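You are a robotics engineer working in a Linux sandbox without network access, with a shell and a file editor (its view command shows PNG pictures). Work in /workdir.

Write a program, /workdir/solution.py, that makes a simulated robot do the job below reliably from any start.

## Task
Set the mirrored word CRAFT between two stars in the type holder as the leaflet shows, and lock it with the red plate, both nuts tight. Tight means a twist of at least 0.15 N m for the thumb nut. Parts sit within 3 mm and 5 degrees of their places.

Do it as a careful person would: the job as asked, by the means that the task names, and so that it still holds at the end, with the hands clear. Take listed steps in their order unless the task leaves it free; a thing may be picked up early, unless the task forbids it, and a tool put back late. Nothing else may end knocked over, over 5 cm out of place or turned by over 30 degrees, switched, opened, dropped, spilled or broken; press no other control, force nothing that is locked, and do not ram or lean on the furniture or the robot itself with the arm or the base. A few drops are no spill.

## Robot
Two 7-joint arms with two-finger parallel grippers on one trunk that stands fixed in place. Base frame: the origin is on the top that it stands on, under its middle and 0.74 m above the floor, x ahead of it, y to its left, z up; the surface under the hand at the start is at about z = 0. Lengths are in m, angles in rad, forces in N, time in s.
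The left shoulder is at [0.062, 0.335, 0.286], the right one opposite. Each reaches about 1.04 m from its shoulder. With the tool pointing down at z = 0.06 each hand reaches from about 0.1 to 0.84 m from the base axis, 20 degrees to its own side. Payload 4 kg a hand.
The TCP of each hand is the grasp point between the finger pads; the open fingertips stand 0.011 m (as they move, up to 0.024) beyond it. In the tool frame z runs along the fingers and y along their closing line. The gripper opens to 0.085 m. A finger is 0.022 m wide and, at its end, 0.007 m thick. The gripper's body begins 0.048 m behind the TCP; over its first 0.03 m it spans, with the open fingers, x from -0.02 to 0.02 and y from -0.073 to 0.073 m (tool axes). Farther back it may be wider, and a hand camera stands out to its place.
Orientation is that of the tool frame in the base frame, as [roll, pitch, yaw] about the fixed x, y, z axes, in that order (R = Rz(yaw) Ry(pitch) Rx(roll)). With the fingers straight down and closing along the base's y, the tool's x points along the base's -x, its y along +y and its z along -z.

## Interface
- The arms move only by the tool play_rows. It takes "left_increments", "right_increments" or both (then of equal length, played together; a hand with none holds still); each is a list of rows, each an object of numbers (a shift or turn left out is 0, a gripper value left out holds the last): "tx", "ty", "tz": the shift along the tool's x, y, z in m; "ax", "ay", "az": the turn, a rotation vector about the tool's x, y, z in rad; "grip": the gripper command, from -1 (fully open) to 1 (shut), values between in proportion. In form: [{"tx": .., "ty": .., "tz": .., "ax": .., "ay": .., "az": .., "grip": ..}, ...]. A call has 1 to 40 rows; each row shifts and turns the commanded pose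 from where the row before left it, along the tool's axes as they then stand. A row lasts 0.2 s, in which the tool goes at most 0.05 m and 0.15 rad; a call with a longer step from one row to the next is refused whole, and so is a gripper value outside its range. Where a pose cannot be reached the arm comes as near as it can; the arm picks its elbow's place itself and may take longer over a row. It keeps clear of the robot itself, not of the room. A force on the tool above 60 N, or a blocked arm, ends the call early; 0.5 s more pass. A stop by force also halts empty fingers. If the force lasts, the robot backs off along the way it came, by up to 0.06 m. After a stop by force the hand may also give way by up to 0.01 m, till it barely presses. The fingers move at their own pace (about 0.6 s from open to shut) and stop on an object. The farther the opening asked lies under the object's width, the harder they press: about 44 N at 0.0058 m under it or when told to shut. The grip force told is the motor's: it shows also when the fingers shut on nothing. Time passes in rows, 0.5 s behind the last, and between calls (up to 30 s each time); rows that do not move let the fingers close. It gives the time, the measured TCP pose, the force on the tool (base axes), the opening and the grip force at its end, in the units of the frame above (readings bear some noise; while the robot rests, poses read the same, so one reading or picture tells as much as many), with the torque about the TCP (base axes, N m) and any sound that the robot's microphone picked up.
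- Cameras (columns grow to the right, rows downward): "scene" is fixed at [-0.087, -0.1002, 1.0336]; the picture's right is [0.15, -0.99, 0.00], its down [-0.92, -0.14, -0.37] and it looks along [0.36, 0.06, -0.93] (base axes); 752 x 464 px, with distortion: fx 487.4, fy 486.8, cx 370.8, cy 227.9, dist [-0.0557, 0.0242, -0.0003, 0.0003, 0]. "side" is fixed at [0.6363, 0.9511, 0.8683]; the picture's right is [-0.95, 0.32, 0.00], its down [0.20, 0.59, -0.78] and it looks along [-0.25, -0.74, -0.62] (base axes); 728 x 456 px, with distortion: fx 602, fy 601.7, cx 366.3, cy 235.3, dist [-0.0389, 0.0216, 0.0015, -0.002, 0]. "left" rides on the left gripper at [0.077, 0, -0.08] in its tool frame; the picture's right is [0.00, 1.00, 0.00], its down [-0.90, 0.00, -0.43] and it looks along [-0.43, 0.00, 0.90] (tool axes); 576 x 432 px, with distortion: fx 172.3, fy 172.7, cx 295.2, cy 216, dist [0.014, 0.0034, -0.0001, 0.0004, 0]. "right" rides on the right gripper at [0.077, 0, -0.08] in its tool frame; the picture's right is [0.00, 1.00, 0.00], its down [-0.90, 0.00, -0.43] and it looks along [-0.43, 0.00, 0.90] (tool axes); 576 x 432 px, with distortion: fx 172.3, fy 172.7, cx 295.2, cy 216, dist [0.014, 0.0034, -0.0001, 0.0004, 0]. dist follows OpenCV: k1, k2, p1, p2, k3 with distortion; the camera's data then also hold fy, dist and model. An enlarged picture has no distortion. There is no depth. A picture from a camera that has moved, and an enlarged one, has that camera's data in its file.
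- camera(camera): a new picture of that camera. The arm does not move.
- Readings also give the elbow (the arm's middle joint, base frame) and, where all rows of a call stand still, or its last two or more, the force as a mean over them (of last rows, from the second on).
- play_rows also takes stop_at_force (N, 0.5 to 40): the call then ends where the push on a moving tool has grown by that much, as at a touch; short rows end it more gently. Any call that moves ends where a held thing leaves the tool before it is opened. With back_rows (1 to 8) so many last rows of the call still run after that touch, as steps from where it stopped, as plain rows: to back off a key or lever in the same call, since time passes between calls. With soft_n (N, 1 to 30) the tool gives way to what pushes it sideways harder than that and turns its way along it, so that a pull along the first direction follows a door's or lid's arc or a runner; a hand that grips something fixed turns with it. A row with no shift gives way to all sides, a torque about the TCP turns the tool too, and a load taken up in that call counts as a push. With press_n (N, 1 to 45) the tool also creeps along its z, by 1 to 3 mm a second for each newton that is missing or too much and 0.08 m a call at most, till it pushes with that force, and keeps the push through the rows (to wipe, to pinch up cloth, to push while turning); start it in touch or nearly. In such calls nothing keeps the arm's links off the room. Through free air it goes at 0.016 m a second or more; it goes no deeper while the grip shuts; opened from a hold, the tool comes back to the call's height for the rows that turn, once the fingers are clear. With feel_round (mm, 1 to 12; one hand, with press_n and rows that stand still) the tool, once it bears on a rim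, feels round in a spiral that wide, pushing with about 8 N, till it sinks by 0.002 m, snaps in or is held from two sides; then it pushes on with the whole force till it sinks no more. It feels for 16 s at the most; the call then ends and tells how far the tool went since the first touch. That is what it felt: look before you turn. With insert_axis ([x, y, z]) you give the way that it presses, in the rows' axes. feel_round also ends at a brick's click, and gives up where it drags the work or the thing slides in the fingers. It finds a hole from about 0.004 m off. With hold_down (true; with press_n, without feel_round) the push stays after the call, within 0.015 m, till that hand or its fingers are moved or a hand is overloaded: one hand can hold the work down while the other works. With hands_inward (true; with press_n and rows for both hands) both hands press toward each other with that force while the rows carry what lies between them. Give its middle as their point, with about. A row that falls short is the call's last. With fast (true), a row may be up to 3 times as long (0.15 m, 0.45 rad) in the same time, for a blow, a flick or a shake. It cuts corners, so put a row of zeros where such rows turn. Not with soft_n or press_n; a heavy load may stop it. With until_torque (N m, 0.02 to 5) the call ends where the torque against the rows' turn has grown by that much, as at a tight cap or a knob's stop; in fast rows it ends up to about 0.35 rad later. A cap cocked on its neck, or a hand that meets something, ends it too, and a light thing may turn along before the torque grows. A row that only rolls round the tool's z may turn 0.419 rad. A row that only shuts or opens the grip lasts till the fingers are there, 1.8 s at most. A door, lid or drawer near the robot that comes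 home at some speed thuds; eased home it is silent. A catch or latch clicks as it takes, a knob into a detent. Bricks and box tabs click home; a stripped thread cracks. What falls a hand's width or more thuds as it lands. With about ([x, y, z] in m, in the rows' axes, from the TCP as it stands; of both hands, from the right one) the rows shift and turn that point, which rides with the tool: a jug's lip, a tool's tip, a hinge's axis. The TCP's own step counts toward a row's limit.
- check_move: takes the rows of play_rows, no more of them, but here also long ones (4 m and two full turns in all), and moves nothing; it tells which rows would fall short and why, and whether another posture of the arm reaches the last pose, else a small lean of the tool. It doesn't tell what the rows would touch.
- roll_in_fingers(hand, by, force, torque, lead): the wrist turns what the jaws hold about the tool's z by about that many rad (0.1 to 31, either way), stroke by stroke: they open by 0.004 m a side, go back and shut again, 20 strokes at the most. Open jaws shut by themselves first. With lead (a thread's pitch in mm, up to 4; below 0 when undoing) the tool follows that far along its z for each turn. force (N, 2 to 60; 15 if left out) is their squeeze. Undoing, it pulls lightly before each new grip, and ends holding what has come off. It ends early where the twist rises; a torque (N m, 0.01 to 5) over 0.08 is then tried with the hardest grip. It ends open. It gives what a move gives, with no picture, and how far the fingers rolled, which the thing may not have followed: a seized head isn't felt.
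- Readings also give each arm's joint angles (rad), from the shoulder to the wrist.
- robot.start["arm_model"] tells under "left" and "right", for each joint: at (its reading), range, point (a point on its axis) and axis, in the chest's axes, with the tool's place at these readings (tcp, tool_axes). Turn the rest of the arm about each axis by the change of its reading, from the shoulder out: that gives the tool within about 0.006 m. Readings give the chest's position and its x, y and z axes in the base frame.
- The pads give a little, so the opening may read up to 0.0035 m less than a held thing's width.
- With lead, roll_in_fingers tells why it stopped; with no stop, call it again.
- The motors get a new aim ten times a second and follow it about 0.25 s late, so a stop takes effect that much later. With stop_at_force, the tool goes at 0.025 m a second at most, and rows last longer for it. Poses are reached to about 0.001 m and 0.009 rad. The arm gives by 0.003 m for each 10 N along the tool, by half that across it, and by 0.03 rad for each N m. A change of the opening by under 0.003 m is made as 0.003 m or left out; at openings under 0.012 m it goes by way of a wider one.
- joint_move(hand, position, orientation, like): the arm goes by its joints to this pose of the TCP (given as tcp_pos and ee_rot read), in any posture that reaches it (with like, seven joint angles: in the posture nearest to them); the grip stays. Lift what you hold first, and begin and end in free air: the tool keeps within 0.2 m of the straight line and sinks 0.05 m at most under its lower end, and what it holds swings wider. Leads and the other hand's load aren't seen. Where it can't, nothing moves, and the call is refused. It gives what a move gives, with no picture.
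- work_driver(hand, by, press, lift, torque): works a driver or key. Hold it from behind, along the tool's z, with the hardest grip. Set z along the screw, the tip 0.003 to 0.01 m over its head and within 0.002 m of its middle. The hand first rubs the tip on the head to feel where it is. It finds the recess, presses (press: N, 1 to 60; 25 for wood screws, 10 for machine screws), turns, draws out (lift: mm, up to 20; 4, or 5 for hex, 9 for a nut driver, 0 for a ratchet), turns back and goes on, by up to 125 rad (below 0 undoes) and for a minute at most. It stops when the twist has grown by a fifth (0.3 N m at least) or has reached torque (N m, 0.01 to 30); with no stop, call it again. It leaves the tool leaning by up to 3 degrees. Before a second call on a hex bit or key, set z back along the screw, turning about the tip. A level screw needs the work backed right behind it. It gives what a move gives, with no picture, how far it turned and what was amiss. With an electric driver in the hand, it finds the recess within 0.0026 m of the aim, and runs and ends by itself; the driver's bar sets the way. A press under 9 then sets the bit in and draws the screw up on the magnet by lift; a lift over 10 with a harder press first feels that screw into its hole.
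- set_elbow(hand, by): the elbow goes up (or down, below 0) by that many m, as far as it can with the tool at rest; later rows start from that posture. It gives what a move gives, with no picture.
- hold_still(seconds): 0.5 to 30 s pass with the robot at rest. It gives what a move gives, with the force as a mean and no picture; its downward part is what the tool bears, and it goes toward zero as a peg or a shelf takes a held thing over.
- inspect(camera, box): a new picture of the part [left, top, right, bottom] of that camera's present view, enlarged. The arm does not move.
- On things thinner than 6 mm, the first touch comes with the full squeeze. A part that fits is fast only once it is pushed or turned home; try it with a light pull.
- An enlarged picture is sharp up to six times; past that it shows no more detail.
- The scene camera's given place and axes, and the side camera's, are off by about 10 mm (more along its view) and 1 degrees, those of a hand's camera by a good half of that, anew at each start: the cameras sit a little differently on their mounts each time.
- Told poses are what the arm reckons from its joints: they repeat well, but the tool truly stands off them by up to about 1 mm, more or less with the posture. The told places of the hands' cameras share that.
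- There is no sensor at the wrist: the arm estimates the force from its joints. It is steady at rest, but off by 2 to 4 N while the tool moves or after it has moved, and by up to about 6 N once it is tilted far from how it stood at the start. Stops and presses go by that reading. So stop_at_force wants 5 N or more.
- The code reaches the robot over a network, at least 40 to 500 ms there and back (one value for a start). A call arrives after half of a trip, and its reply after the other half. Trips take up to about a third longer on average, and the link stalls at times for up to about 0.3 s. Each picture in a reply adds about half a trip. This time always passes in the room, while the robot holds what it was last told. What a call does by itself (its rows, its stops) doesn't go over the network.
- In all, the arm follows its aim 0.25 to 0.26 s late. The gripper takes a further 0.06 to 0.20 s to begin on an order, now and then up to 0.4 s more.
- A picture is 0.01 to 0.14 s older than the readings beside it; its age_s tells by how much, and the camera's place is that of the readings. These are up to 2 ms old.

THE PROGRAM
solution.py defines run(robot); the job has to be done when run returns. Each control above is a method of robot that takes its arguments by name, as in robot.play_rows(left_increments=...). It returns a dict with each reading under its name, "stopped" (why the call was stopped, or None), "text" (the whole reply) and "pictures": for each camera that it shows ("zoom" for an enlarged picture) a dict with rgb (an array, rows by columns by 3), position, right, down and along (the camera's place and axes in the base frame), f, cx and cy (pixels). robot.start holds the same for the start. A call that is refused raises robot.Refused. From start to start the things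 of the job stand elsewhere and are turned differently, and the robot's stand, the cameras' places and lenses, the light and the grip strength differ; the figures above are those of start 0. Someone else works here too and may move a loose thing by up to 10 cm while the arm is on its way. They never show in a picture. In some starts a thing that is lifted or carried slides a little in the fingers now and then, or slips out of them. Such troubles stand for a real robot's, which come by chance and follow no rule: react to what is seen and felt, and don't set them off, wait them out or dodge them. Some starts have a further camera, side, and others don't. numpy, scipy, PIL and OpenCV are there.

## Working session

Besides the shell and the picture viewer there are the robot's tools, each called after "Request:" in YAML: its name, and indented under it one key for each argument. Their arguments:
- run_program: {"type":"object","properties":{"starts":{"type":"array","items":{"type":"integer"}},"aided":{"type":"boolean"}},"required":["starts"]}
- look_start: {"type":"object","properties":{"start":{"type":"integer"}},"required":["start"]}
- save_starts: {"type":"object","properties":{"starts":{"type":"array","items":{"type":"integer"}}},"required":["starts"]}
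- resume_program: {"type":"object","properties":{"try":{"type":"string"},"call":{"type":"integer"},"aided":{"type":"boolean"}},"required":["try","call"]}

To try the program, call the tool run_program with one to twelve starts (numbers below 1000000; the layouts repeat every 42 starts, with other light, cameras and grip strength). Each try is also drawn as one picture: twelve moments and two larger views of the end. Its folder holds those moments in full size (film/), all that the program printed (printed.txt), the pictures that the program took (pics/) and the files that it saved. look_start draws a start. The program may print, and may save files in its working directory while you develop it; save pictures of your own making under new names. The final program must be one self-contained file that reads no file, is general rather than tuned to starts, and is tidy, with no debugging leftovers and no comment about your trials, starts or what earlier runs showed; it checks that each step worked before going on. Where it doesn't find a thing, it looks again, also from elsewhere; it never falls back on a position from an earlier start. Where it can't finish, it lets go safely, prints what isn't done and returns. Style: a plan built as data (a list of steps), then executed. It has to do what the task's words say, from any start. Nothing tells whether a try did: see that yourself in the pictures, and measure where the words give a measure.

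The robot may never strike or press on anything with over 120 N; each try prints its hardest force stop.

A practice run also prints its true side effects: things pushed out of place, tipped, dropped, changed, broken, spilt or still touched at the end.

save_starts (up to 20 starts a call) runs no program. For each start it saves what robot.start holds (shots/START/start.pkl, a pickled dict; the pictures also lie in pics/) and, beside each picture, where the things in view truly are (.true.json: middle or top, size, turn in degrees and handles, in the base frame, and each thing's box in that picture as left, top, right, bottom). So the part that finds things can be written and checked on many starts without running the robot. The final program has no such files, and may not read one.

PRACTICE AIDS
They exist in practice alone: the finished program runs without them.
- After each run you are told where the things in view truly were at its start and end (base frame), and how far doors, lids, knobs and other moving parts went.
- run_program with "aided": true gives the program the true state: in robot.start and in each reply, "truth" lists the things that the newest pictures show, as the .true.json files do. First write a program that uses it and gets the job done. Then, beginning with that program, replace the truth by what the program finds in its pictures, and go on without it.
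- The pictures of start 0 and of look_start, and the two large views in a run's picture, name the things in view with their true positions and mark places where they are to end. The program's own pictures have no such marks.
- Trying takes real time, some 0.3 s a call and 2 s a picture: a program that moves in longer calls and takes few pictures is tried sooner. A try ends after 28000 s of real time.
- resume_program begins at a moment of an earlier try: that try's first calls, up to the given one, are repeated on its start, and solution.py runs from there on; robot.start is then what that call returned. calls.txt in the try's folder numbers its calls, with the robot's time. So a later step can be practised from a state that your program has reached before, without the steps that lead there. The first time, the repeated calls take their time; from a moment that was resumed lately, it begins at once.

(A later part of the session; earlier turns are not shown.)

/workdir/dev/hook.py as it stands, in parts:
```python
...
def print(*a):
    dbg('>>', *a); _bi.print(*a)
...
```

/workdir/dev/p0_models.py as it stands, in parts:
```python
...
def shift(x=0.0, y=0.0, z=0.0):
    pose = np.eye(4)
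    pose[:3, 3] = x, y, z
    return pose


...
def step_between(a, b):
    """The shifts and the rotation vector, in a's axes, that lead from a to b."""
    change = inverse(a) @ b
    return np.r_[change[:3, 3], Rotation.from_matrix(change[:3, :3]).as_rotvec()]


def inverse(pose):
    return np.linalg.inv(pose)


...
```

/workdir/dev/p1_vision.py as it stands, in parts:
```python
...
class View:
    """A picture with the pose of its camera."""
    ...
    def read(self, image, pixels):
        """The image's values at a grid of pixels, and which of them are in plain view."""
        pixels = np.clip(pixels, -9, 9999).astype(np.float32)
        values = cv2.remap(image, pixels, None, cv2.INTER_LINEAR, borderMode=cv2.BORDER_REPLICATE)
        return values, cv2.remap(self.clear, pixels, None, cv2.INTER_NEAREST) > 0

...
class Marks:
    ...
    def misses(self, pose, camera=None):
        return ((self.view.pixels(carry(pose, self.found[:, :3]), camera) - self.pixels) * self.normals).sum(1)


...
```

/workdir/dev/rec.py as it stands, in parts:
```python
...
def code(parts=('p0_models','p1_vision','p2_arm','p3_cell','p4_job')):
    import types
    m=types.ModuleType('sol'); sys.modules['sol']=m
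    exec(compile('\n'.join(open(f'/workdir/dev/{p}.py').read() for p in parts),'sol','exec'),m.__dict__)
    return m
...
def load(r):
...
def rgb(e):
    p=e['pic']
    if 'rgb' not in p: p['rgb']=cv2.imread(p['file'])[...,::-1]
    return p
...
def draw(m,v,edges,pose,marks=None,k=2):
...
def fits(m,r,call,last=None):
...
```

```bash
cd /workdir; sed -n 50,82p runs/046_start2022/dbg.txt | cut -c1-200; grep -B12 "measure_holder" runs/046_start2022/dbg.txt | grep -E "measure_holder|\(1[0-9][0-9], |\(2[0-9][0-9], " | cut -c1-170 | head -50
```

```text
[ 50  18  50.6] recognise F (524.5 127.4 0.0|109.7) 
[ 51  19  50.6]   supports [0.81, 0.29]
[ 51  19  50.6] recognise * (160.1 212.3 0.0|154.3) 
[ 52  20  50.6]   supports [0.89, 0.23]
[ 52  20  50.6] recognise A (461.3 -152.8 0.0|31.8) 
[ 53  21  50.6]   supports [1.0, 0.44, 0.27, 0.22]
[ 53  21  50.6] recognise K (290.1 21.5 0.0|-2.8) 
[ 54  22  50.6]   supports [0.95, 0.41]
[ 54  22  50.6] recognise C (411.0 -224.5 0.0|7.9) 
[ 55  23  50.6]   supports [0.86, 0.32]
[ 55  23  50.6] recognise R (372.0 194.8 0.0|-30.9) 
[ 56  24  50.6]   supports [0.93, 0.41]
[ 56  24  50.6] recognise nut (593.8 -122.3 0.0|-0.0) 
[ 56  24  50.6] scan KNOWN leaflet(392.7 344.1 0.0|-3.4) plate(770.0 121.3 12.0|-168.6) holder(463.2 11.4 0.0|-5.8) plate rest(770.0 121.3 0.0|-168.6) *(463.5 -102.8 0.0|84.6) L(230.5 91.6 0.0|3.0) T(
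[ 60  24  70.9] travel left (470.0 330.0 330.0|-0.0) err [-0.50 0.20 -0.00|1.6 2.0 4.0] j [ 0.18  0.24  0.23  1.51 -0.05  1.4   0.06] (3.4s)
[ 62  24  74.4] travel right (424.7 -169.0 200.0|23.8) err [0.32 -0.16 -0.70|-0.6 -0.0 1.8] j [-0.15  0.45 -0.79  1.8   0.36  1.04 -0.36] 
[ 63  25  74.4] search A 0.93 (455.4 -154.7 0.0|31.8) 
[ 63  25  74.4] fit sup 1.00 n [(28, 28)] (453.6 -155.2 -9.1|32.6) d[-1.74 0.49 -9.08|-0.6 -1.7 13.7] 
[ 64  25  76.4] lift_elbow right [[0.202, -0.31, 0.682], [0.185, -0.275, 0.684]] room [0.75 0.72] 
[ 66  25  79.5] travel right (471.0 -100.8 85.0|-62.0) err [-0.00 -0.09 -0.40|-5.6 2.0 1.7] j [ 0.58  0.65  0.11  1.73 -0.09  0.78 -1.51] (3.3s)
[ 67  26  79.5] search A 0.97 (461.4 -148.1 0.0|32.6) 
[ 67  26  79.5] fit sup 1.00 n [(28, 28)] (460.5 -147.5 -2.6|32.6) d[-0.40 1.00 -2.57|-1.3 -0.5 0.9] 
[ 69  26  82.9] travel right (391.2 -185.5 80.0|23.6) err [-0.17 -0.31 0.00|0.6 4.0 -2.6] j [ 0.18  0.51 -0.3   2.1   0.27  0.56 -0.27] 
[ 70  27  82.9] search A 0.97 (460.9 -155.3 0.0|32.6) 
[ 70  27  82.9] fit sup 1.00 n [(28, 28)] (460.7 -155.1 0.6|32.5) d[-0.03 0.26 0.59|0.5 -1.0 -1.3] 
[ 72  27  84.2] travel right (461.5 -155.5 75.0|23.5) err [-0.61 0.20 0.50|0.4 -3.0 0.1] j [ 0.21  0.64 -0.29  1.85  0.27  0.7  -0.24] 
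[ 73  28  84.2] search A 0.94 (462.0 -156.3 0.0|32.5) 
[ 73  28  84.2] fit sup 1.00 n [(28, 28)] (462.2 -156.2 0.0|32.7) d[0.26 0.01 0.00|1.4 -3.4 2.1] 
[ 75  28  87.8] travel right (512.8 -179.5 85.0|109.5) err [0.58 -0.16 0.70|-1.6 0.0 -0.5] j [-0.12  0.79 -0.71  1.7   0.63  0.9   1.06] 
[ 76  29  87.8] search A 0.96 (462.1 -155.5 0.0|31.8) 
[ 76  29  87.8] fit sup 1.00 n [(28, 28)] (462.0 -155.8 -0.1|31.8) d[-0.23 -0.17 -0.13|-0.4 0.6 -0.3] 
[ 76  29  87.8] calibrate right [2.31 -4.52 -13.38|-7.3 -0.8 17.1] (13.0s)
[ 78  29  94.5] travel right (440.0 -170.0 320.0|-91.7) err [-0.07 1.00 0.20|1.6 5.0 2.0] j [ 0.38  0.25 -0.03  1.52  0.01  1.36 -2.01] (3.9s)
[ 93  35 114.6] measure_holder True (463.4 10.9 0.0|-5.9) seats  
[107  39 126.4] measure_holder True (463.7 10.8 0.0|-5.8) seats *(-57.3 0.2 12.0|-0.1) 
[122  43 148.7] measure_holder True (463.9 10.9 0.0|-5.8) seats *(-57.3 0.2 12.0|-0.2) 
[135  47 159.1] measure_holder True (463.8 11.1 0.0|-5.9) seats *(-57.7 0.4 12.0|-0.0) T(-40.5 0.5 12.0|-0.0) 
[149  51 176.7] measure_holder True (464.0 10.9 0.0|-5.9) seats *(-57.3 0.3 12.0|-0.0) T(-40.1 0.3 12.0|-0.1) 
[163  55 189.3] measure_holder True (463.8 10.8 0.0|-5.8) seats *(-57.4 0.9 12.0|-0.0) T(-40.2 0.9 12.0|0.3) F(-22.5 0.0 12.0|-0.1) 
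[176  59 202.0] measure_holder True (463.7 11.0 0.0|-5.8) seats *(-57.3 0.2 12.0|-0.1) T(-40.1 0.2 12.0|0.1) F(-22.4 0.1 12.0|0.2) 
[189  63 213.1] measure_holder True (464.0 10.9 0.0|-5.8) seats *(-57.1 0.2 12.0|0.0) T(-40.0 0.2 12.0|0.3) F(-22.7 0.1 12.0|0.1) A(-3.1 0.4 12.0|-0.1) 
[203  67 227.0] measure_holder True (464.0 11.0 0.0|-5.8) seats *(-57.5 0.2 12.0|-0.1) T(-40.3 0.2 12.0|0.3) F(-22.8 0.1 12.0|0.3) A(-3.2 0.3 12.0|-0.1) 
[217  71 239.2] measure_holder True (463.9 11.1 0.0|-5.9) seats *(-57.4 0.3 12.0|0.0) T(-40.2 0.4 12.0|-0.2) F(-22.5 -0.0 12.0|0.0) A(-2.9 0.2 12.0|0.1) R(18.2 -0.0 12.0|
[232  75 254.7] measure_holder True (463.9 11.0 0.0|-5.8) seats *(-57.5 0.2 12.0|-0.0) T(-40.3 0.2 12.0|-0.1) F(-22.6 0.1 12.0|0.5) A(-3.0 0.3 12.0|-0.1) R(18.1 0.0 12.0|
[249  79 269.9] measure_holder True (463.8 11.1 0.0|-6.0) seats *(-57.2 0.3 12.0|0.2) T(-40.0 0.4 12.0|0.0) F(-22.5 -0.0 12.0|0.1) A(-2.9 0.3 12.0|0.1) C(38.0 0.3 12.0|0.
[263  83 287.8] measure_holder True (464.0 10.6 0.0|-5.9) seats *(-57.6 0.3 12.0|-0.1) T(-40.5 0.3 12.0|0.0) F(-22.9 0.1 12.0|0.2) A(-3.3 0.3 12.0|0.0) C(37.9 0.3 12.0|-0
[275  87 297.9] measure_holder True (463.7 10.8 0.0|-5.9) seats *(-57.7 0.2 12.0|0.0) T(-40.2 0.3 12.0|0.1) F(-22.6 0.1 12.0|0.2) *(57.4 -0.3 12.0|-0.3) A(-3.0 0.4 12.0|0
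[300  96 326.5] measure_holder True (464.3 12.5 0.0|-6.1) seats *(-57.7 0.2 12.0|0.0) T(-40.2 0.3 12.0|0.1) F(-22.6 0.1 12.0|0.2) *(57.1 -0.6 12.0|-0.4) A(-2.3 0.1 12.0|0
[315 101 339.9] fit sup 0.77 n [(78, 87), (166, 166), (68, 68)] (464.4 11.6 -1.0|-5.7) d[0.17 -0.85 -1.00|-1.3 -1.1 6.1] 
[315 101 339.9] measure_holder True (464.4 11.6 0.0|-5.7) seats plate(0.0 0.0 20.0|180.0) *(-56.2 -0.1 12.0|-0.1) T(-39.4 -0.1 12.0|0.2) F(-22.0 0.1 12.0|-0.1) *(57.1 -0.
[366 115 399.9] measure_holder True (463.3 11.2 0.0|-5.8) seats plate(0.0 0.0 20.0|180.0) *(-56.7 0.3 12.0|-0.2) T(-39.5 0.3 12.0|-0.1) F(-22.1 -0.2 12.0|-0.7) *(57.4 -0.
[380 119 417.1] fit sup 0.71 n [(111, 111), (243, 247), (123, 136)] (463.5 10.9 -0.2|-5.8) d[0.24 -0.25 -0.15|-4.7 -4.1 -1.4] 
[380 119 417.1] measure_holder True (463.5 10.9 0.0|-5.8) seats plate(0.0 0.0 20.0|180.0) *(-56.8 0.4 12.0|-0.1) T(-39.8 0.4 12.0|-0.2) F(-22.3 0.2 12.0|-0.2) *(57.2 -0.2
[464 123 579.5] fit sup 0.82 n [(68, 68), (155, 155), (65, 65)] (462.9 10.9 -0.2|-6.1) d[-0.63 -0.05 -0.21|1.5 7.4 -3.9] 
[465 124 579.5] measure_holder True (462.9 10.9 0.0|-6.1) seats plate(0.0 0.0 20.0|180.0) *(-56.8 0.3 12.0|0.3) T(-39.6 0.4 12.0|0.3) F(-21.8 -0.1 12.0|0.2) *(57.2 -0.6 1
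[479 128 596.3] fit sup 0.77 n [(125, 125), (243, 243), (115, 122)] (462.7 10.7 -0.3|-5.6) d[-0.12 -0.27 -0.31|-2.4 -4.2 8.5] 
[479 128 596.3] measure_holder True (462.7 10.7 0.0|-5.6) seats plate(0.0 0.0 20.0|180.0) *(-56.8 0.5 12.0|0.1) T(-39.7 0.4 12.0|-0.2) F(-22.1 0.2 12.0|-0.1) *(57.6 -0.3 
```

Request:
resume_program:
  try: "045_start2022"
  call: 343

```text
start 2022: the program ran to its end; ended at 369 s after 2 calls; force stops 0; side effects: ty nut is still touched; picture: runs/049_start2022/film.png
truly, at the start (base frame, m): type holder middle [0.524, 0.005, 0.019], turned -6.0 degrees; star type block middle [0.464, -0.105, 0.014], turned 85.0 degrees; letter t type block middle [0.195, 0.147, 0.014], turned -169.0 degrees; letter f type block middle [0.525, 0.127, 0.014], turned 110.0 degrees; letter a type block middle [0.462, -0.155, 0.014], turned 32.0 degrees; letter r type block middle [0.372, 0.194, 0.014], turned -31.0 degrees; letter c type block middle [0.412, -0.227, 0.014], turned 8.0 degrees; star type block middle [0.159, 0.211, 0.014], turned 154.0 degrees; keeper plate middle [0.767, 0.123, 0.015], turned 11.0 degrees; thumb nut middle [0.595, -0.124, 0.006], turned 98.0 degrees; thumb nut middle [0.713, -0.15, 0.006], turned 36.0 degrees; leaflet middle [0.378, 0.368, 0.133], turned -2.0 degrees; letter k type block middle [0.29, 0.02, 0.014], turned -3.0 degrees; letter l type block middle [0.23, 0.09, 0.014], turned 3.0 degrees; plate rest middle [0.767, 0.123, 0.006], turned 11.0 degrees
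truly, at the end (base frame, m): type holder middle [0.524, 0.005, 0.019], turned -6.0 degrees; star type block middle [0.407, 0.018, 0.026], turned -6.0 degrees; letter t type block middle [0.424, 0.016, 0.026], turned -6.0 degrees; letter f type block middle [0.442, 0.014, 0.026], turned -6.0 degrees; letter a type block middle [0.461, 0.012, 0.026], turned -6.0 degrees; letter r type block middle [0.482, 0.01, 0.026], turned -6.0 degrees; letter c type block middle [0.501, 0.008, 0.026], turned -6.0 degrees; star type block middle [0.519, 0.006, 0.026], turned -6.0 degrees; keeper plate middle [0.463, 0.012, 0.023], turned -6.0 degrees; thumb nut middle [0.362, 0.022, 0.038], turned 99.0 degrees; thumb nut middle [0.713, -0.15, 0.006], turned 36.0 degrees; letter k type block middle [0.29, 0.02, 0.014], turned -3.0 degrees; letter l type block middle [0.23, 0.09, 0.014], turned 3.0 degrees; leaflet middle [0.378, 0.368, 0.133], turned -2.0 degrees; plate rest middle [0.767, 0.123, 0.006], turned 11.0 degrees
time: 368.6
left_tcp_pos: [0.4691, 0.3296, 0.3303]
left_ee_rot: [3.14, 0.0, 0.002]
left_wrist_force: [-1.8, -0.3, 0.3]
left_wrist_torque: [0.06, -0.43, -0.09]
left_grip_width: 0.0563
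left_finger_force: 0.0
left_joint angles: [0.284, 0.241, 0.375, 1.517, -0.091, 1.401, 0.096]
left_elbow: [0.1601, 0.3069, 0.6941]
right_tcp_pos: [0.364, 0.0213, 0.059]
right_ee_rot: [3.138, 0.033, -0.11]
right_wrist_force: [-2.6, -2.7, 5.4]
right_wrist_torque: [-0.14, -0.07, -0.12]
right_grip_width: 0.0241
right_finger_force: 36.0
right_joint angles: [0.613, 0.731, -0.349, 1.738, 0.304, 0.747, -1.218]
right_elbow: [0.2919, -0.174, 0.6]
right joints allow a turn about the tool's z of: [2.967, -5.061]
chest position: [0.0001, -0.0002, 0.2856]
chest axes: [[1.0, 0.0, 0.0001], [0.0, 1.0, 0.0], [-0.0001, 0.0, 1.0]]
```

```bash
cd /workdir/dev; cat > t38.py <<'E'
from rec import *
m=code()
F=fits(m,'46_start2022',366)
f=F[0]
pose,sup,marks=m.fit(f['views'],f['edges'],f['pose'],f['spread'],f['span'])
print(sup)
ims=[draw(m,v,f['edges'],pose,k,1) for v,k in zip(f['views'],marks)]
cv2.imwrite('/workdir/v/a.png',np.hstack(ims))
for k in marks:
    miss=k.misses(pose)*1000
    e=k.found
    for name,sel in (('flank+',(e[:,1]>0.027)),('flank-',(e[:,1]<-0.027)),('plate+',(abs(e[:,1]-0.022)<0.002)),('plate-',(abs(e[:,1]+0.022)<0.002)),('ends',abs(e[:,0])>0.114),('glyph',(abs(e[:,1])<0.012)&(abs(e[:,0])<0.07))):
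        if sel.any(): print(name,sel.sum(),'median %.2f sd %.2f'%(np.median(miss[sel]),miss[sel].std()))
    print()
E
python3 t38.py; grep -h -A1 -E "fit sup .* n \[\([0-9]+, [0-9]+\), \([0-9]+, [0-9]{3}\)" ../runs/04[026]_*/dbg.txt | grep -E "\([0-9]+, [0-9]{3}\)" | awk '{for(i=1;i<=NF;i++) if($i=="sup") print $(i+1)}' | sort -n | uniq -c | head -40 | tr '\n' ';'
```

```text
0.4415914904769666
flank+ 6 median 0.05 sd 0.02
flank- 6 median 0.13 sd 0.02
plate+ 6 median -0.27 sd 0.01
plate- 6 median 0.48 sd 0.03
glyph 47 median 0.04 sd 0.22

flank+ 6 median 0.38 sd 0.15
flank- 6 median -0.34 sd 0.15
plate+ 9 median 0.31 sd 0.21
plate- 10 median -0.11 sd 0.23
glyph 100 median 0.06 sd 0.31

flank+ 9 median -0.03 sd 0.06
flank- 9 median -0.03 sd 0.07
plate+ 9 median -0.37 sd 0.05
plate- 9 median 0.33 sd 0.07
ends 6 median 0.07 sd 0.05
glyph 23 median -0.05 sd 0.23

      1 0.37;      1 0.45;      2 0.46;      1 0.52;      1 0.66;      1 0.71;      3 0.73;      2 0.74;      1 0.75;      3 0.76;      2 0.77;      3 0.78;      1 0.79;      3 0.80;      3 0.82;      6 0.83;      3 0.84;      8 0.85;      9 0.86;     13 0.87;      8 0.88;      9 0.89;      9 0.90;      4 0.91;      2 0.92;      1 0.93;      1 0.94;      1 0.95;      3 0.96;      3 0.97;      2 0.98;      3 0.99;      2 1.00;
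```

View /workdir/v/a.png

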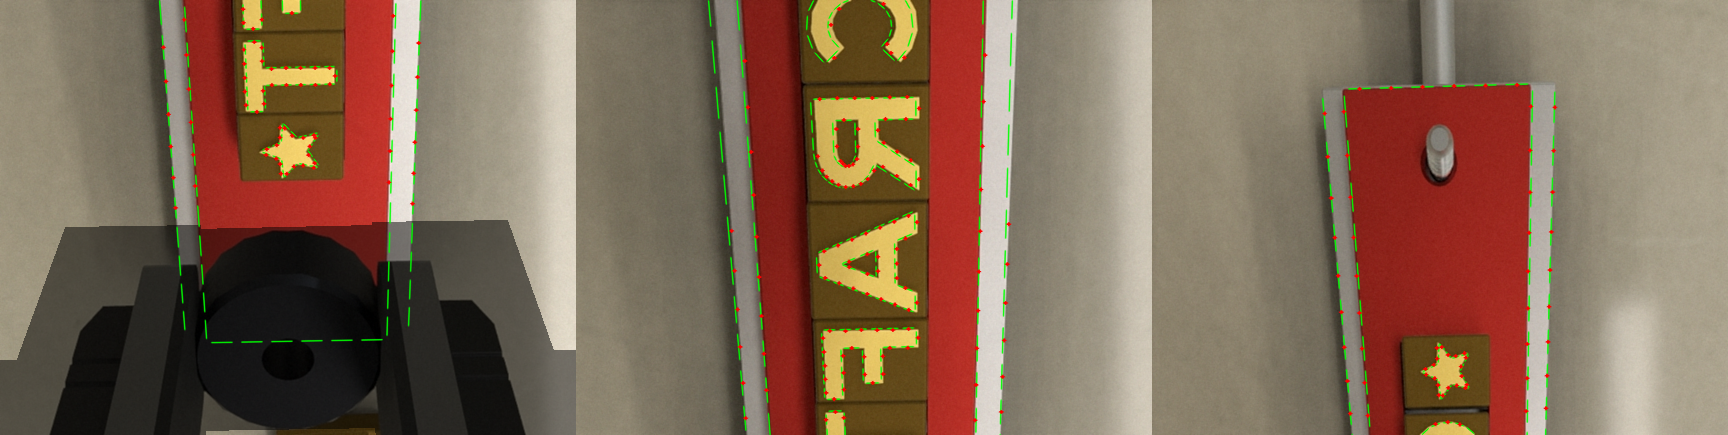

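```bash
cd /workdir/dev; cat > t39.py <<'E'
from rec import *
m=code()
st,L=load('46_start2022')
for k in (113,114,115,117,118,119,120,121,122):
    e=L[k-1]; p=rgb(e); print(k,e['kw'],{a:b for a,b in p.items() if a not in('rgb','file')},p['rgb'].shape)
print({a:b for a,b in st['pictures']['right'].items() if a!='rgb'})
F=fits(m,'46_start2022',366); f=F[0]
pose,sup,marks=m.fit(f['views'],f['edges'],f['pose'],f['spread'],f['span'])
cv2.imwrite('/workdir/v/a.png',draw(m,f['views'][1],f['edges'],pose,marks[1],2))
E
python3 t39.py
```

```text
113 {'camera': 'right', 'box': [245, 198, 341, 270]} {'position': array([0.5 , 0.01, 0.22]), 'right': array([-0.1, -1. ,  0. ]), 'down': array([-0.9 ,  0.09,  0.43]), 'along': array([-0.43,  0.04, -0.9 ]), 'f': 1035.2, 'cx': 301.2, 'cy': 109.8, 'age_s': 0.128} (435, 576, 3)
114 {'camera': 'right', 'box': [244, 136, 340, 208]} {'position': array([0.5 , 0.01, 0.22]), 'right': array([-0.11, -0.99,  0.  ]), 'down': array([-0.9 ,  0.1 ,  0.43]), 'along': array([-0.43,  0.04, -0.9 ]), 'f': 1035.2, 'cx': 307.3, 'cy': 480.5, 'age_s': 0.111} (435, 576, 3)
115 {'camera': 'right', 'box': [213, 18, 365, 132]} {'position': array([0.5 , 0.01, 0.22]), 'right': array([-0.11, -0.99,  0.  ]), 'down': array([-0.9 ,  0.1 ,  0.43]), 'along': array([-0.43,  0.04, -0.9 ]), 'f': 657.3, 'cx': 311.3, 'cy': 744.4, 'age_s': 0.104} (435, 576, 3)
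117 {'camera': 'right', 'box': [147, 46, 311, 169]} {'position': array([0.44, 0.04, 0.22]), 'right': array([0.78, 0.63, 0.01]), 'down': array([ 0.57, -0.7 ,  0.43]), 'along': array([ 0.27, -0.33, -0.9 ]), 'f': 611.9, 'cx': 519.8, 'cy': 595.9, 'age_s': 0.128} (435, 576, 3)
118 {'camera': 'right', 'box': [231, 126, 351, 216]} {'position': array([0.44, 0.04, 0.22]), 'right': array([0.78, 0.63, 0.01]), 'down': array([ 0.57, -0.7 ,  0.43]), 'along': array([ 0.27, -0.33, -0.9 ]), 'f': 828.9, 'cx': 308.1, 'cy': 432.5, 'age_s': 0.134} (435, 576, 3)
119 {'camera': 'right', 'box': [290, 180, 388, 253]} {'position': array([0.44, 0.04, 0.22]), 'right': array([0.78, 0.63, 0.01]), 'down': array([ 0.57, -0.7 ,  0.43]), 'along': array([ 0.27, -0.33, -0.9 ]), 'f': 1017.0, 'cx': 30.6, 'cy': 214.8, 'age_s': 0.103} (435, 576, 3)
120 {'camera': 'right', 'box': [236, 188, 346, 270]} {'position': array([ 0.79, -0.15,  0.16]), 'right': array([-0., -1.,  0.]), 'down': array([-0.9 ,  0.  ,  0.43]), 'along': array([-0.43, -0.  , -0.9 ]), 'f': 904.0, 'cx': 309.9, 'cy': 149.6, 'age_s': 0.116} (435, 576, 3)
121 {'camera': 'right', 'box': [245, 199, 341, 271]} {'position': array([0.5 , 0.01, 0.22]), 'right': array([-0.09, -1.  ,  0.  ]), 'down': array([-0.9 ,  0.09,  0.42]), 'along': array([-0.42,  0.04, -0.91]), 'f': 1035.2, 'cx': 301.2, 'cy': 103.7, 'age_s': 0.124} (435, 576, 3)
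122 {'camera': 'right', 'box': [244, 136, 340, 208]} {'position': array([0.5 , 0.01, 0.22]), 'right': array([-0.1, -1. ,  0. ]), 'down': array([-0.9 ,  0.09,  0.43]), 'along': array([-0.42,  0.04, -0.91]), 'f': 1035.2, 'cx': 307.3, 'cy': 480.5, 'age_s': 0.106} (435, 576, 3)
{'position': array([ 0.4 , -0.26,  0.42]), 'right': array([0., 1., 0.]), 'down': array([ 0.9 , -0.  ,  0.43]), 'along': array([ 0.43, -0.  , -0.9 ]), 'f': 172.3, 'cx': 295.2, 'cy': 216.0, 'fy': 172.7, 'dist': array([ 0.01,  0.  , -0.  ,  0.  ,  0.  ]), 'model': 'radial', 'age_s': 0.119}
```

View /workdir/v/a.png

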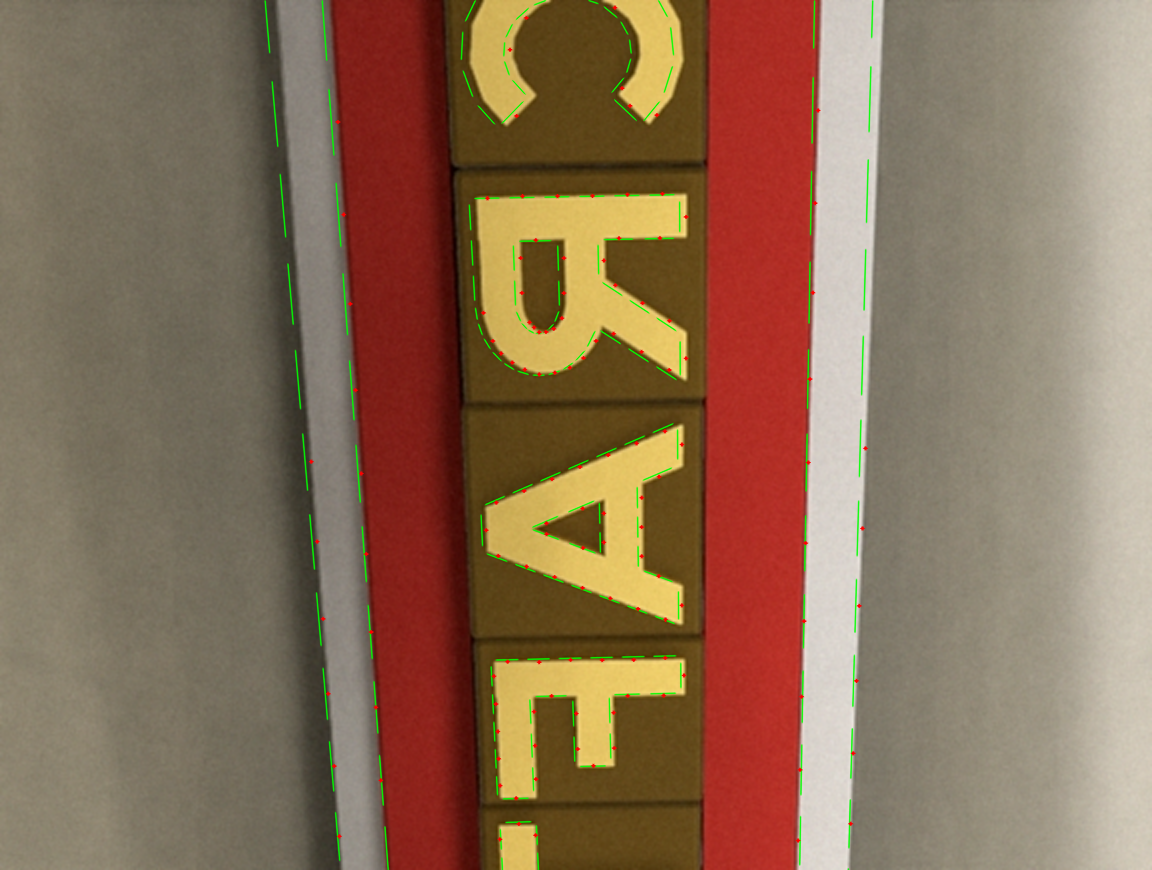

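```bash
cd /workdir/dev; cat > t40.py <<'E'
from rec import *
from scipy.spatial.transform import Rotation
m=code()
for d in sorted(glob.glob('/workdir/runs/04[026]_*')):
    st,log=pickle.load(open(d+'/log.pkl','rb'))
    rd=dict(st); D=[]; gaps=[]; keys=None; k=0
    for n,kw,rep in log:
        if not isinstance(rep,dict): continue
        if n not in('camera','inspect','check_move'): rd=dict(rd); rd.update(rep); k=0
        elif n!='check_move' and kw['camera'] in('left','right'):
            p=dict(next(iter(rep['pictures'].values()))); p['rgb']=np.zeros((2,2,3)); s=kw['camera']; keys=list(rep)
            pose=m.shift(*rd[s+'_tcp_pos']); pose[:3,:3]=Rotation.from_euler('xyz',rd[s+'_ee_rot']).as_matrix()
            x=m.step_between(pose,m.View(p).told@m.inverse(m.CAMERA))*1000
            D.append((np.linalg.norm(x[:3]),np.linalg.norm(x[3:]),k,p['age_s'])); k+=1
    D=np.array(D)
    print(d[14:],len(D),'shift med %.2f max %.2f  turn med %.1f max %.1f  n>3mrad %d  first pic n>3: %d age %.2f'%(np.median(D[:,0]),D[:,0].max(),np.median(D[:,1]),D[:,1].max(),(D[:,1]>3).sum(),((D[:,1]>3)&(D[:,2]==0)).sum(),np.median(D[:,3])))
print(keys)
E
python3 t40.py
```

```text
040_start2 113 shift med 1.01 max 1.94  turn med 2.3 max 10.5  n>3mrad 35  first pic n>3: 16 age 0.10
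040_start20 437 shift med 4.18 max 5.39  turn med 1.5 max 7.1  n>3mrad 62  first pic n>3: 40 age 0.12
040_start25 205 shift med 0.77 max 2.33  turn med 2.3 max 5.5  n>3mrad 61  first pic n>3: 30 age 0.03
040_start26 195 shift med 0.75 max 1.84  turn med 1.8 max 9.4  n>3mrad 43  first pic n>3: 14 age 0.08
040_start27 134 shift med 0.88 max 1.80  turn med 2.2 max 7.8  n>3mrad 28  first pic n>3: 20 age 0.08
040_start28 148 shift med 1.20 max 2.12  turn med 2.2 max 5.9  n>3mrad 40  first pic n>3: 19 age 0.10
040_start30 193 shift med 0.92 max 1.73  turn med 1.8 max 9.9  n>3mrad 29  first pic n>3: 7 age 0.11
040_start31 164 shift med 0.74 max 1.83  turn med 2.1 max 8.6  n>3mrad 31  first pic n>3: 16 age 0.04
040_start32 124 shift med 0.78 max 1.85  turn med 2.3 max 9.2  n>3mrad 37  first pic n>3: 11 age 0.03
040_start33 129 shift med 0.78 max 1.37  turn med 2.1 max 6.1  n>3mrad 30  first pic n>3: 6 age 0.04
042_start1011 128 shift med 0.95 max 2.05  turn med 2.0 max 8.3  n>3mrad 28  first pic n>3: 12 age 0.04
042_start1028 119 shift med 1.02 max 1.80  turn med 2.9 max 5.7  n>3mrad 54  first pic n>3: 18 age 0.04
042_start1035 117 shift med 0.91 max 1.70  turn med 3.3 max 9.7  n>3mrad 62  first pic n>3: 20 age 0.03
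042_start1037 157 shift med 0.80 max 1.80  turn med 2.6 max 8.5  n>3mrad 53  first pic n>3: 21 age 0.04
042_start1042 159 shift med 1.88 max 2.89  turn med 1.8 max 6.9  n>3mrad 26  first pic n>3: 8 age 0.03
042_start1043 127 shift med 0.55 max 1.44  turn med 3.1 max 10.5  n>3mrad 65  first pic n>3: 28 age 0.03
042_start1044 130 shift med 0.57 max 1.53  turn med 2.2 max 4.2  n>3mrad 19  first pic n>3: 2 age 0.04
042_start1045 122 shift med 0.80 max 1.43  turn med 1.8 max 8.2  n>3mrad 27  first pic n>3: 2 age 0.04
042_start1046 118 shift med 1.14 max 2.51  turn med 3.2 max 9.5  n>3mrad 66  first pic n>3: 20 age 0.04
042_start1047 134 shift med 0.74 max 1.59  turn med 2.2 max 4.4  n>3mrad 32  first pic n>3: 8 age 0.04
042_start1048 126 shift med 0.58 max 2.03  turn med 2.3 max 7.4  n>3mrad 39  first pic n>3: 8 age 0.03
042_start1049 162 shift med 0.84 max 1.72  turn med 2.5 max 10.4  n>3mrad 53  first pic n>3: 16 age 0.04
046_start2022 126 shift med 0.98 max 2.07  turn med 1.9 max 8.9  n>3mrad 11  first pic n>3: 3 age 0.12
046_start2031 115 shift med 0.56 max 1.39  turn med 2.1 max 4.4  n>3mrad 26  first pic n>3: 3 age 0.04
['stopped', 'text', '3.81 times; it has an f, cx and cy of its own', 'pictures']
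```

```bash
cd /workdir/dev; cat > t40.py <<'E'
from rec import *
from scipy.spatial.transform import Rotation
m=code()
for d in sorted(glob.glob('/workdir/runs/04[026]_*')):
    st,log=pickle.load(open(d+'/log.pkl','rb'))
    rd=dict(st); X={'left':[],'right':[]}; k=0; t0=0
    for n,kw,rep in log:
        if not isinstance(rep,dict): continue
        if n not in('camera','inspect','check_move'): rd=dict(rd); rd.update(rep); k=0
        elif n!='check_move' and kw['camera'] in('left','right'):
            p=dict(next(iter(rep['pictures'].values()))); p['rgb']=np.zeros((2,2,3)); s=kw['camera']
            pose=m.shift(*rd[s+'_tcp_pos']); pose[:3,:3]=Rotation.from_euler('xyz',rd[s+'_ee_rot']).as_matrix()
            X[s].append(np.r_[m.step_between(pose,m.View(p).told@m.inverse(m.CAMERA))*1000,k]); k+=1
    D=[]
    for s in X:
        if X[s]:
            x=np.array(X[s]); x[:,:6]-=np.median(x[:,:6],0); D+= [np.c_[np.linalg.norm(x[:,:3],axis=1),np.linalg.norm(x[:,3:6],axis=1),x[:,6]]]
    D=np.vstack(D)
    print(d[14:],len(D),'shift med %.2f p95 %.2f max %.2f  turn med %.1f p95 %.1f max %.1f | first: %.2f %.1f'%(np.median(D[:,0]),np.percentile(D[:,0],95),D[:,0].max(),np.median(D[:,1]),np.percentile(D[:,1],95),D[:,1].max(),*np.median(D[D[:,2]==0,:2],0)))
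st,log=pickle.load(open('/workdir/runs/046_start2022/log.pkl','rb'))
for n,kw,rep in log[360:372]:
    if n=='inspect':
        p=dict(rep['pictures']['zoom']); p['rgb']=np.zeros((2,2,3)); t=m.View(p).told@m.inverse(m.CAMERA); print(n,t[:3,3]*1000,Rotation.from_matrix(t[:3,:3]).as_euler('xyz')*1000)
    elif n=='play_rows': print(n,np.array(rep['right_tcp_pos'])*1000,np.array(rep['right_ee_rot'])*1000,rep['time'])
print(open('/workdir/runs/046_start2022/calls.txt').read().splitlines()[360:372])
E
python3 t40.py
```

```text
040_start2 113 shift med 0.54 p95 1.02 max 1.19  turn med 2.2 p95 7.7 max 11.2 | first: 0.48 2.3
040_start20 437 shift med 0.42 p95 0.88 max 1.58  turn med 1.5 p95 3.8 max 6.7 | first: 0.41 1.5
040_start25 205 shift med 0.44 p95 0.95 max 1.49  turn med 2.2 p95 4.1 max 5.6 | first: 0.39 1.7
040_start26 195 shift med 0.49 p95 1.10 max 1.84  turn med 1.8 p95 5.1 max 9.7 | first: 0.46 1.7
040_start27 134 shift med 0.38 p95 1.05 max 2.02  turn med 1.8 p95 4.0 max 7.2 | first: 0.37 1.7
040_start28 148 shift med 0.51 p95 0.98 max 1.28  turn med 2.1 p95 4.7 max 6.3 | first: 0.49 2.1
040_start30 193 shift med 0.40 p95 0.75 max 1.25  turn med 1.7 p95 3.8 max 9.4 | first: 0.38 1.6
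040_start31 164 shift med 0.45 p95 0.82 max 1.23  turn med 2.0 p95 3.7 max 8.9 | first: 0.45 2.0
040_start32 124 shift med 0.49 p95 0.87 max 1.52  turn med 2.1 p95 7.3 max 8.7 | first: 0.47 2.1
040_start33 129 shift med 0.39 p95 0.86 max 1.18  turn med 1.9 p95 4.3 max 6.6 | first: 0.43 1.6
042_start1011 128 shift med 0.41 p95 0.87 max 1.29  turn med 1.9 p95 4.0 max 8.4 | first: 0.46 2.2
042_start1028 119 shift med 0.58 p95 1.17 max 1.44  turn med 2.6 p95 5.3 max 7.2 | first: 0.61 2.7
042_start1035 117 shift med 0.45 p95 1.10 max 1.36  turn med 2.6 p95 4.7 max 8.3 | first: 0.51 2.2
042_start1037 157 shift med 0.36 p95 1.21 max 1.33  turn med 2.2 p95 6.3 max 7.2 | first: 0.34 1.9
042_start1042 159 shift med 0.38 p95 1.02 max 1.66  turn med 1.7 p95 4.1 max 7.0 | first: 0.40 1.6
042_start1043 127 shift med 0.57 p95 0.93 max 1.56  turn med 2.8 p95 6.9 max 10.0 | first: 0.51 2.9
042_start1044 130 shift med 0.36 p95 0.82 max 1.20  turn med 2.0 p95 3.5 max 4.8 | first: 0.31 1.6
042_start1045 122 shift med 0.35 p95 0.68 max 0.88  turn med 1.8 p95 4.2 max 8.0 | first: 0.31 1.4
042_start1046 118 shift med 0.42 p95 0.90 max 1.77  turn med 2.6 p95 5.8 max 9.1 | first: 0.44 2.3
042_start1047 134 shift med 0.47 p95 0.76 max 1.09  turn med 2.1 p95 3.4 max 4.6 | first: 0.44 1.8
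042_start1048 126 shift med 0.44 p95 0.88 max 1.66  turn med 2.0 p95 3.8 max 6.9 | first: 0.44 1.6
042_start1049 162 shift med 0.42 p95 0.88 max 1.22  turn med 2.3 p95 5.0 max 10.2 | first: 0.42 2.2
046_start2022 126 shift med 0.53 p95 1.15 max 1.42  turn med 1.7 p95 4.3 max 9.5 | first: 0.42 1.8
046_start2031 115 shift med 0.33 p95 0.79 max 1.12  turn med 2.2 p95 3.6 max 4.5 | first: 0.40 1.5
play_rows [ 665.4 -102.2   76.8] [-3141.    -2.   913.] 396.5
play_rows [421.9  16.  139.6] [3140.   -3. -100.] 399.9
inspect [421.73  15.68 138.55] [3139.42   -3.31  -98.67]
inspect [421.64  15.57 138.69] [3139.58   -2.67 -107.43]
inspect [421.38  15.69 138.77] [3139.88   -3.02 -108.76]
inspect [421.5   15.72 138.84] [3139.9    -3.32 -107.81]
play_rows [362.   21.9  76.6] [3140.   -3. -108.] 403.9
play_rows [361.8  21.4  67.2] [3140.   -2. -108.] 405.1
play_rows [362.6  21.7  58.9] [3140.   -2. -110.] 407.7
play_rows [362.7  21.7  58.9] [3141.    2. -110.] 409.2
['361 396.5 s play_rows', '362 396.7 s check_move', '363 399.9 s play_rows', '364 400.0 s inspect', '365 400.1 s inspect', '366 400.3 s inspect', '367 402.3 s inspect', '368 402.5 s check_move', '369 403.9 s play_rows', '370 405.1 s play_rows', '371 407.7 s play_rows', '372 409.2 s play_rows']
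```

```bash
cd /workdir; ls; ls dev dev/bak; cat dev/build.sh; wc -l dev/p*.py; cat solution.py | head
```

```text
dev
pics
runs
shots
solution.py
start0
v
dev:
bak
build.sh
cal1.py
d.sh
e1.py
e10.py
e11.py
e12.py
e13.py
e14.py
e2.py
e3.py
e4.py
e5.py
e6.py
e7.py
e8.py
e9.py
ed.py
hook.py
lg.py
m.py
meas.py
mont.py
p0_models.py
p1_vision.py
p2_arm.py
p3_cell.py
p4_job.py
pm.py
rec.py
res.sh
sf.py
ss.py
summ.py
t1.py
t10.py
t11.py
t12.py
t13.py
t14.py
t15.py
t16.py
t17.py
t18.py
t19.py
t2.py
t20.py
t21.py
t22.py
t23.py
t24.py
t25.py
t26.py
t27.py
t28.py
t29.py
t3.py
t30.py
t31.py
t32.py
t33.py
t34.py
t35.py
t36.py
t37.py
t38.py
t39.py
t4.py
t40.py
t5.py
t6.py
t7.py
t8.py
t8.txt
t9.py
t_avg.py
t_mask.py
t_wide.py
tint.py
tr.py
x1.py
xd.py
xe.py
xlib.py
xr.py
xs.py
xt.py

dev/bak:
029
035
038
040
042
045
p0_models.py
p1_vision.py
p2_arm.py
p3_cell.py
p4_job.py
solution_023.py
solution_024.py
solution_029.py
#!/bin/bash
# build.sh [extra files]: solution.py = parts + extras
cd /workdir/dev; cat p0_models.py p1_vision.py p2_arm.py p3_cell.py p4_job.py "$@" > ../solution.py; python3 -m py_compile ../solution.py; rm -rf ../__pycache__; wc -l ../solution.py
   311 dev/p0_models.py
   331 dev/p1_vision.py
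   306 dev/p2_arm.py
   504 dev/p3_cell.py
   667 dev/p4_job.py
     8 dev/pm.py
  2127 total
def run(robot):
    print(robot.start['text'])
    robot.inspect(camera='right', box=[220, 120, 370, 232])
    robot.camera(camera='right')
```

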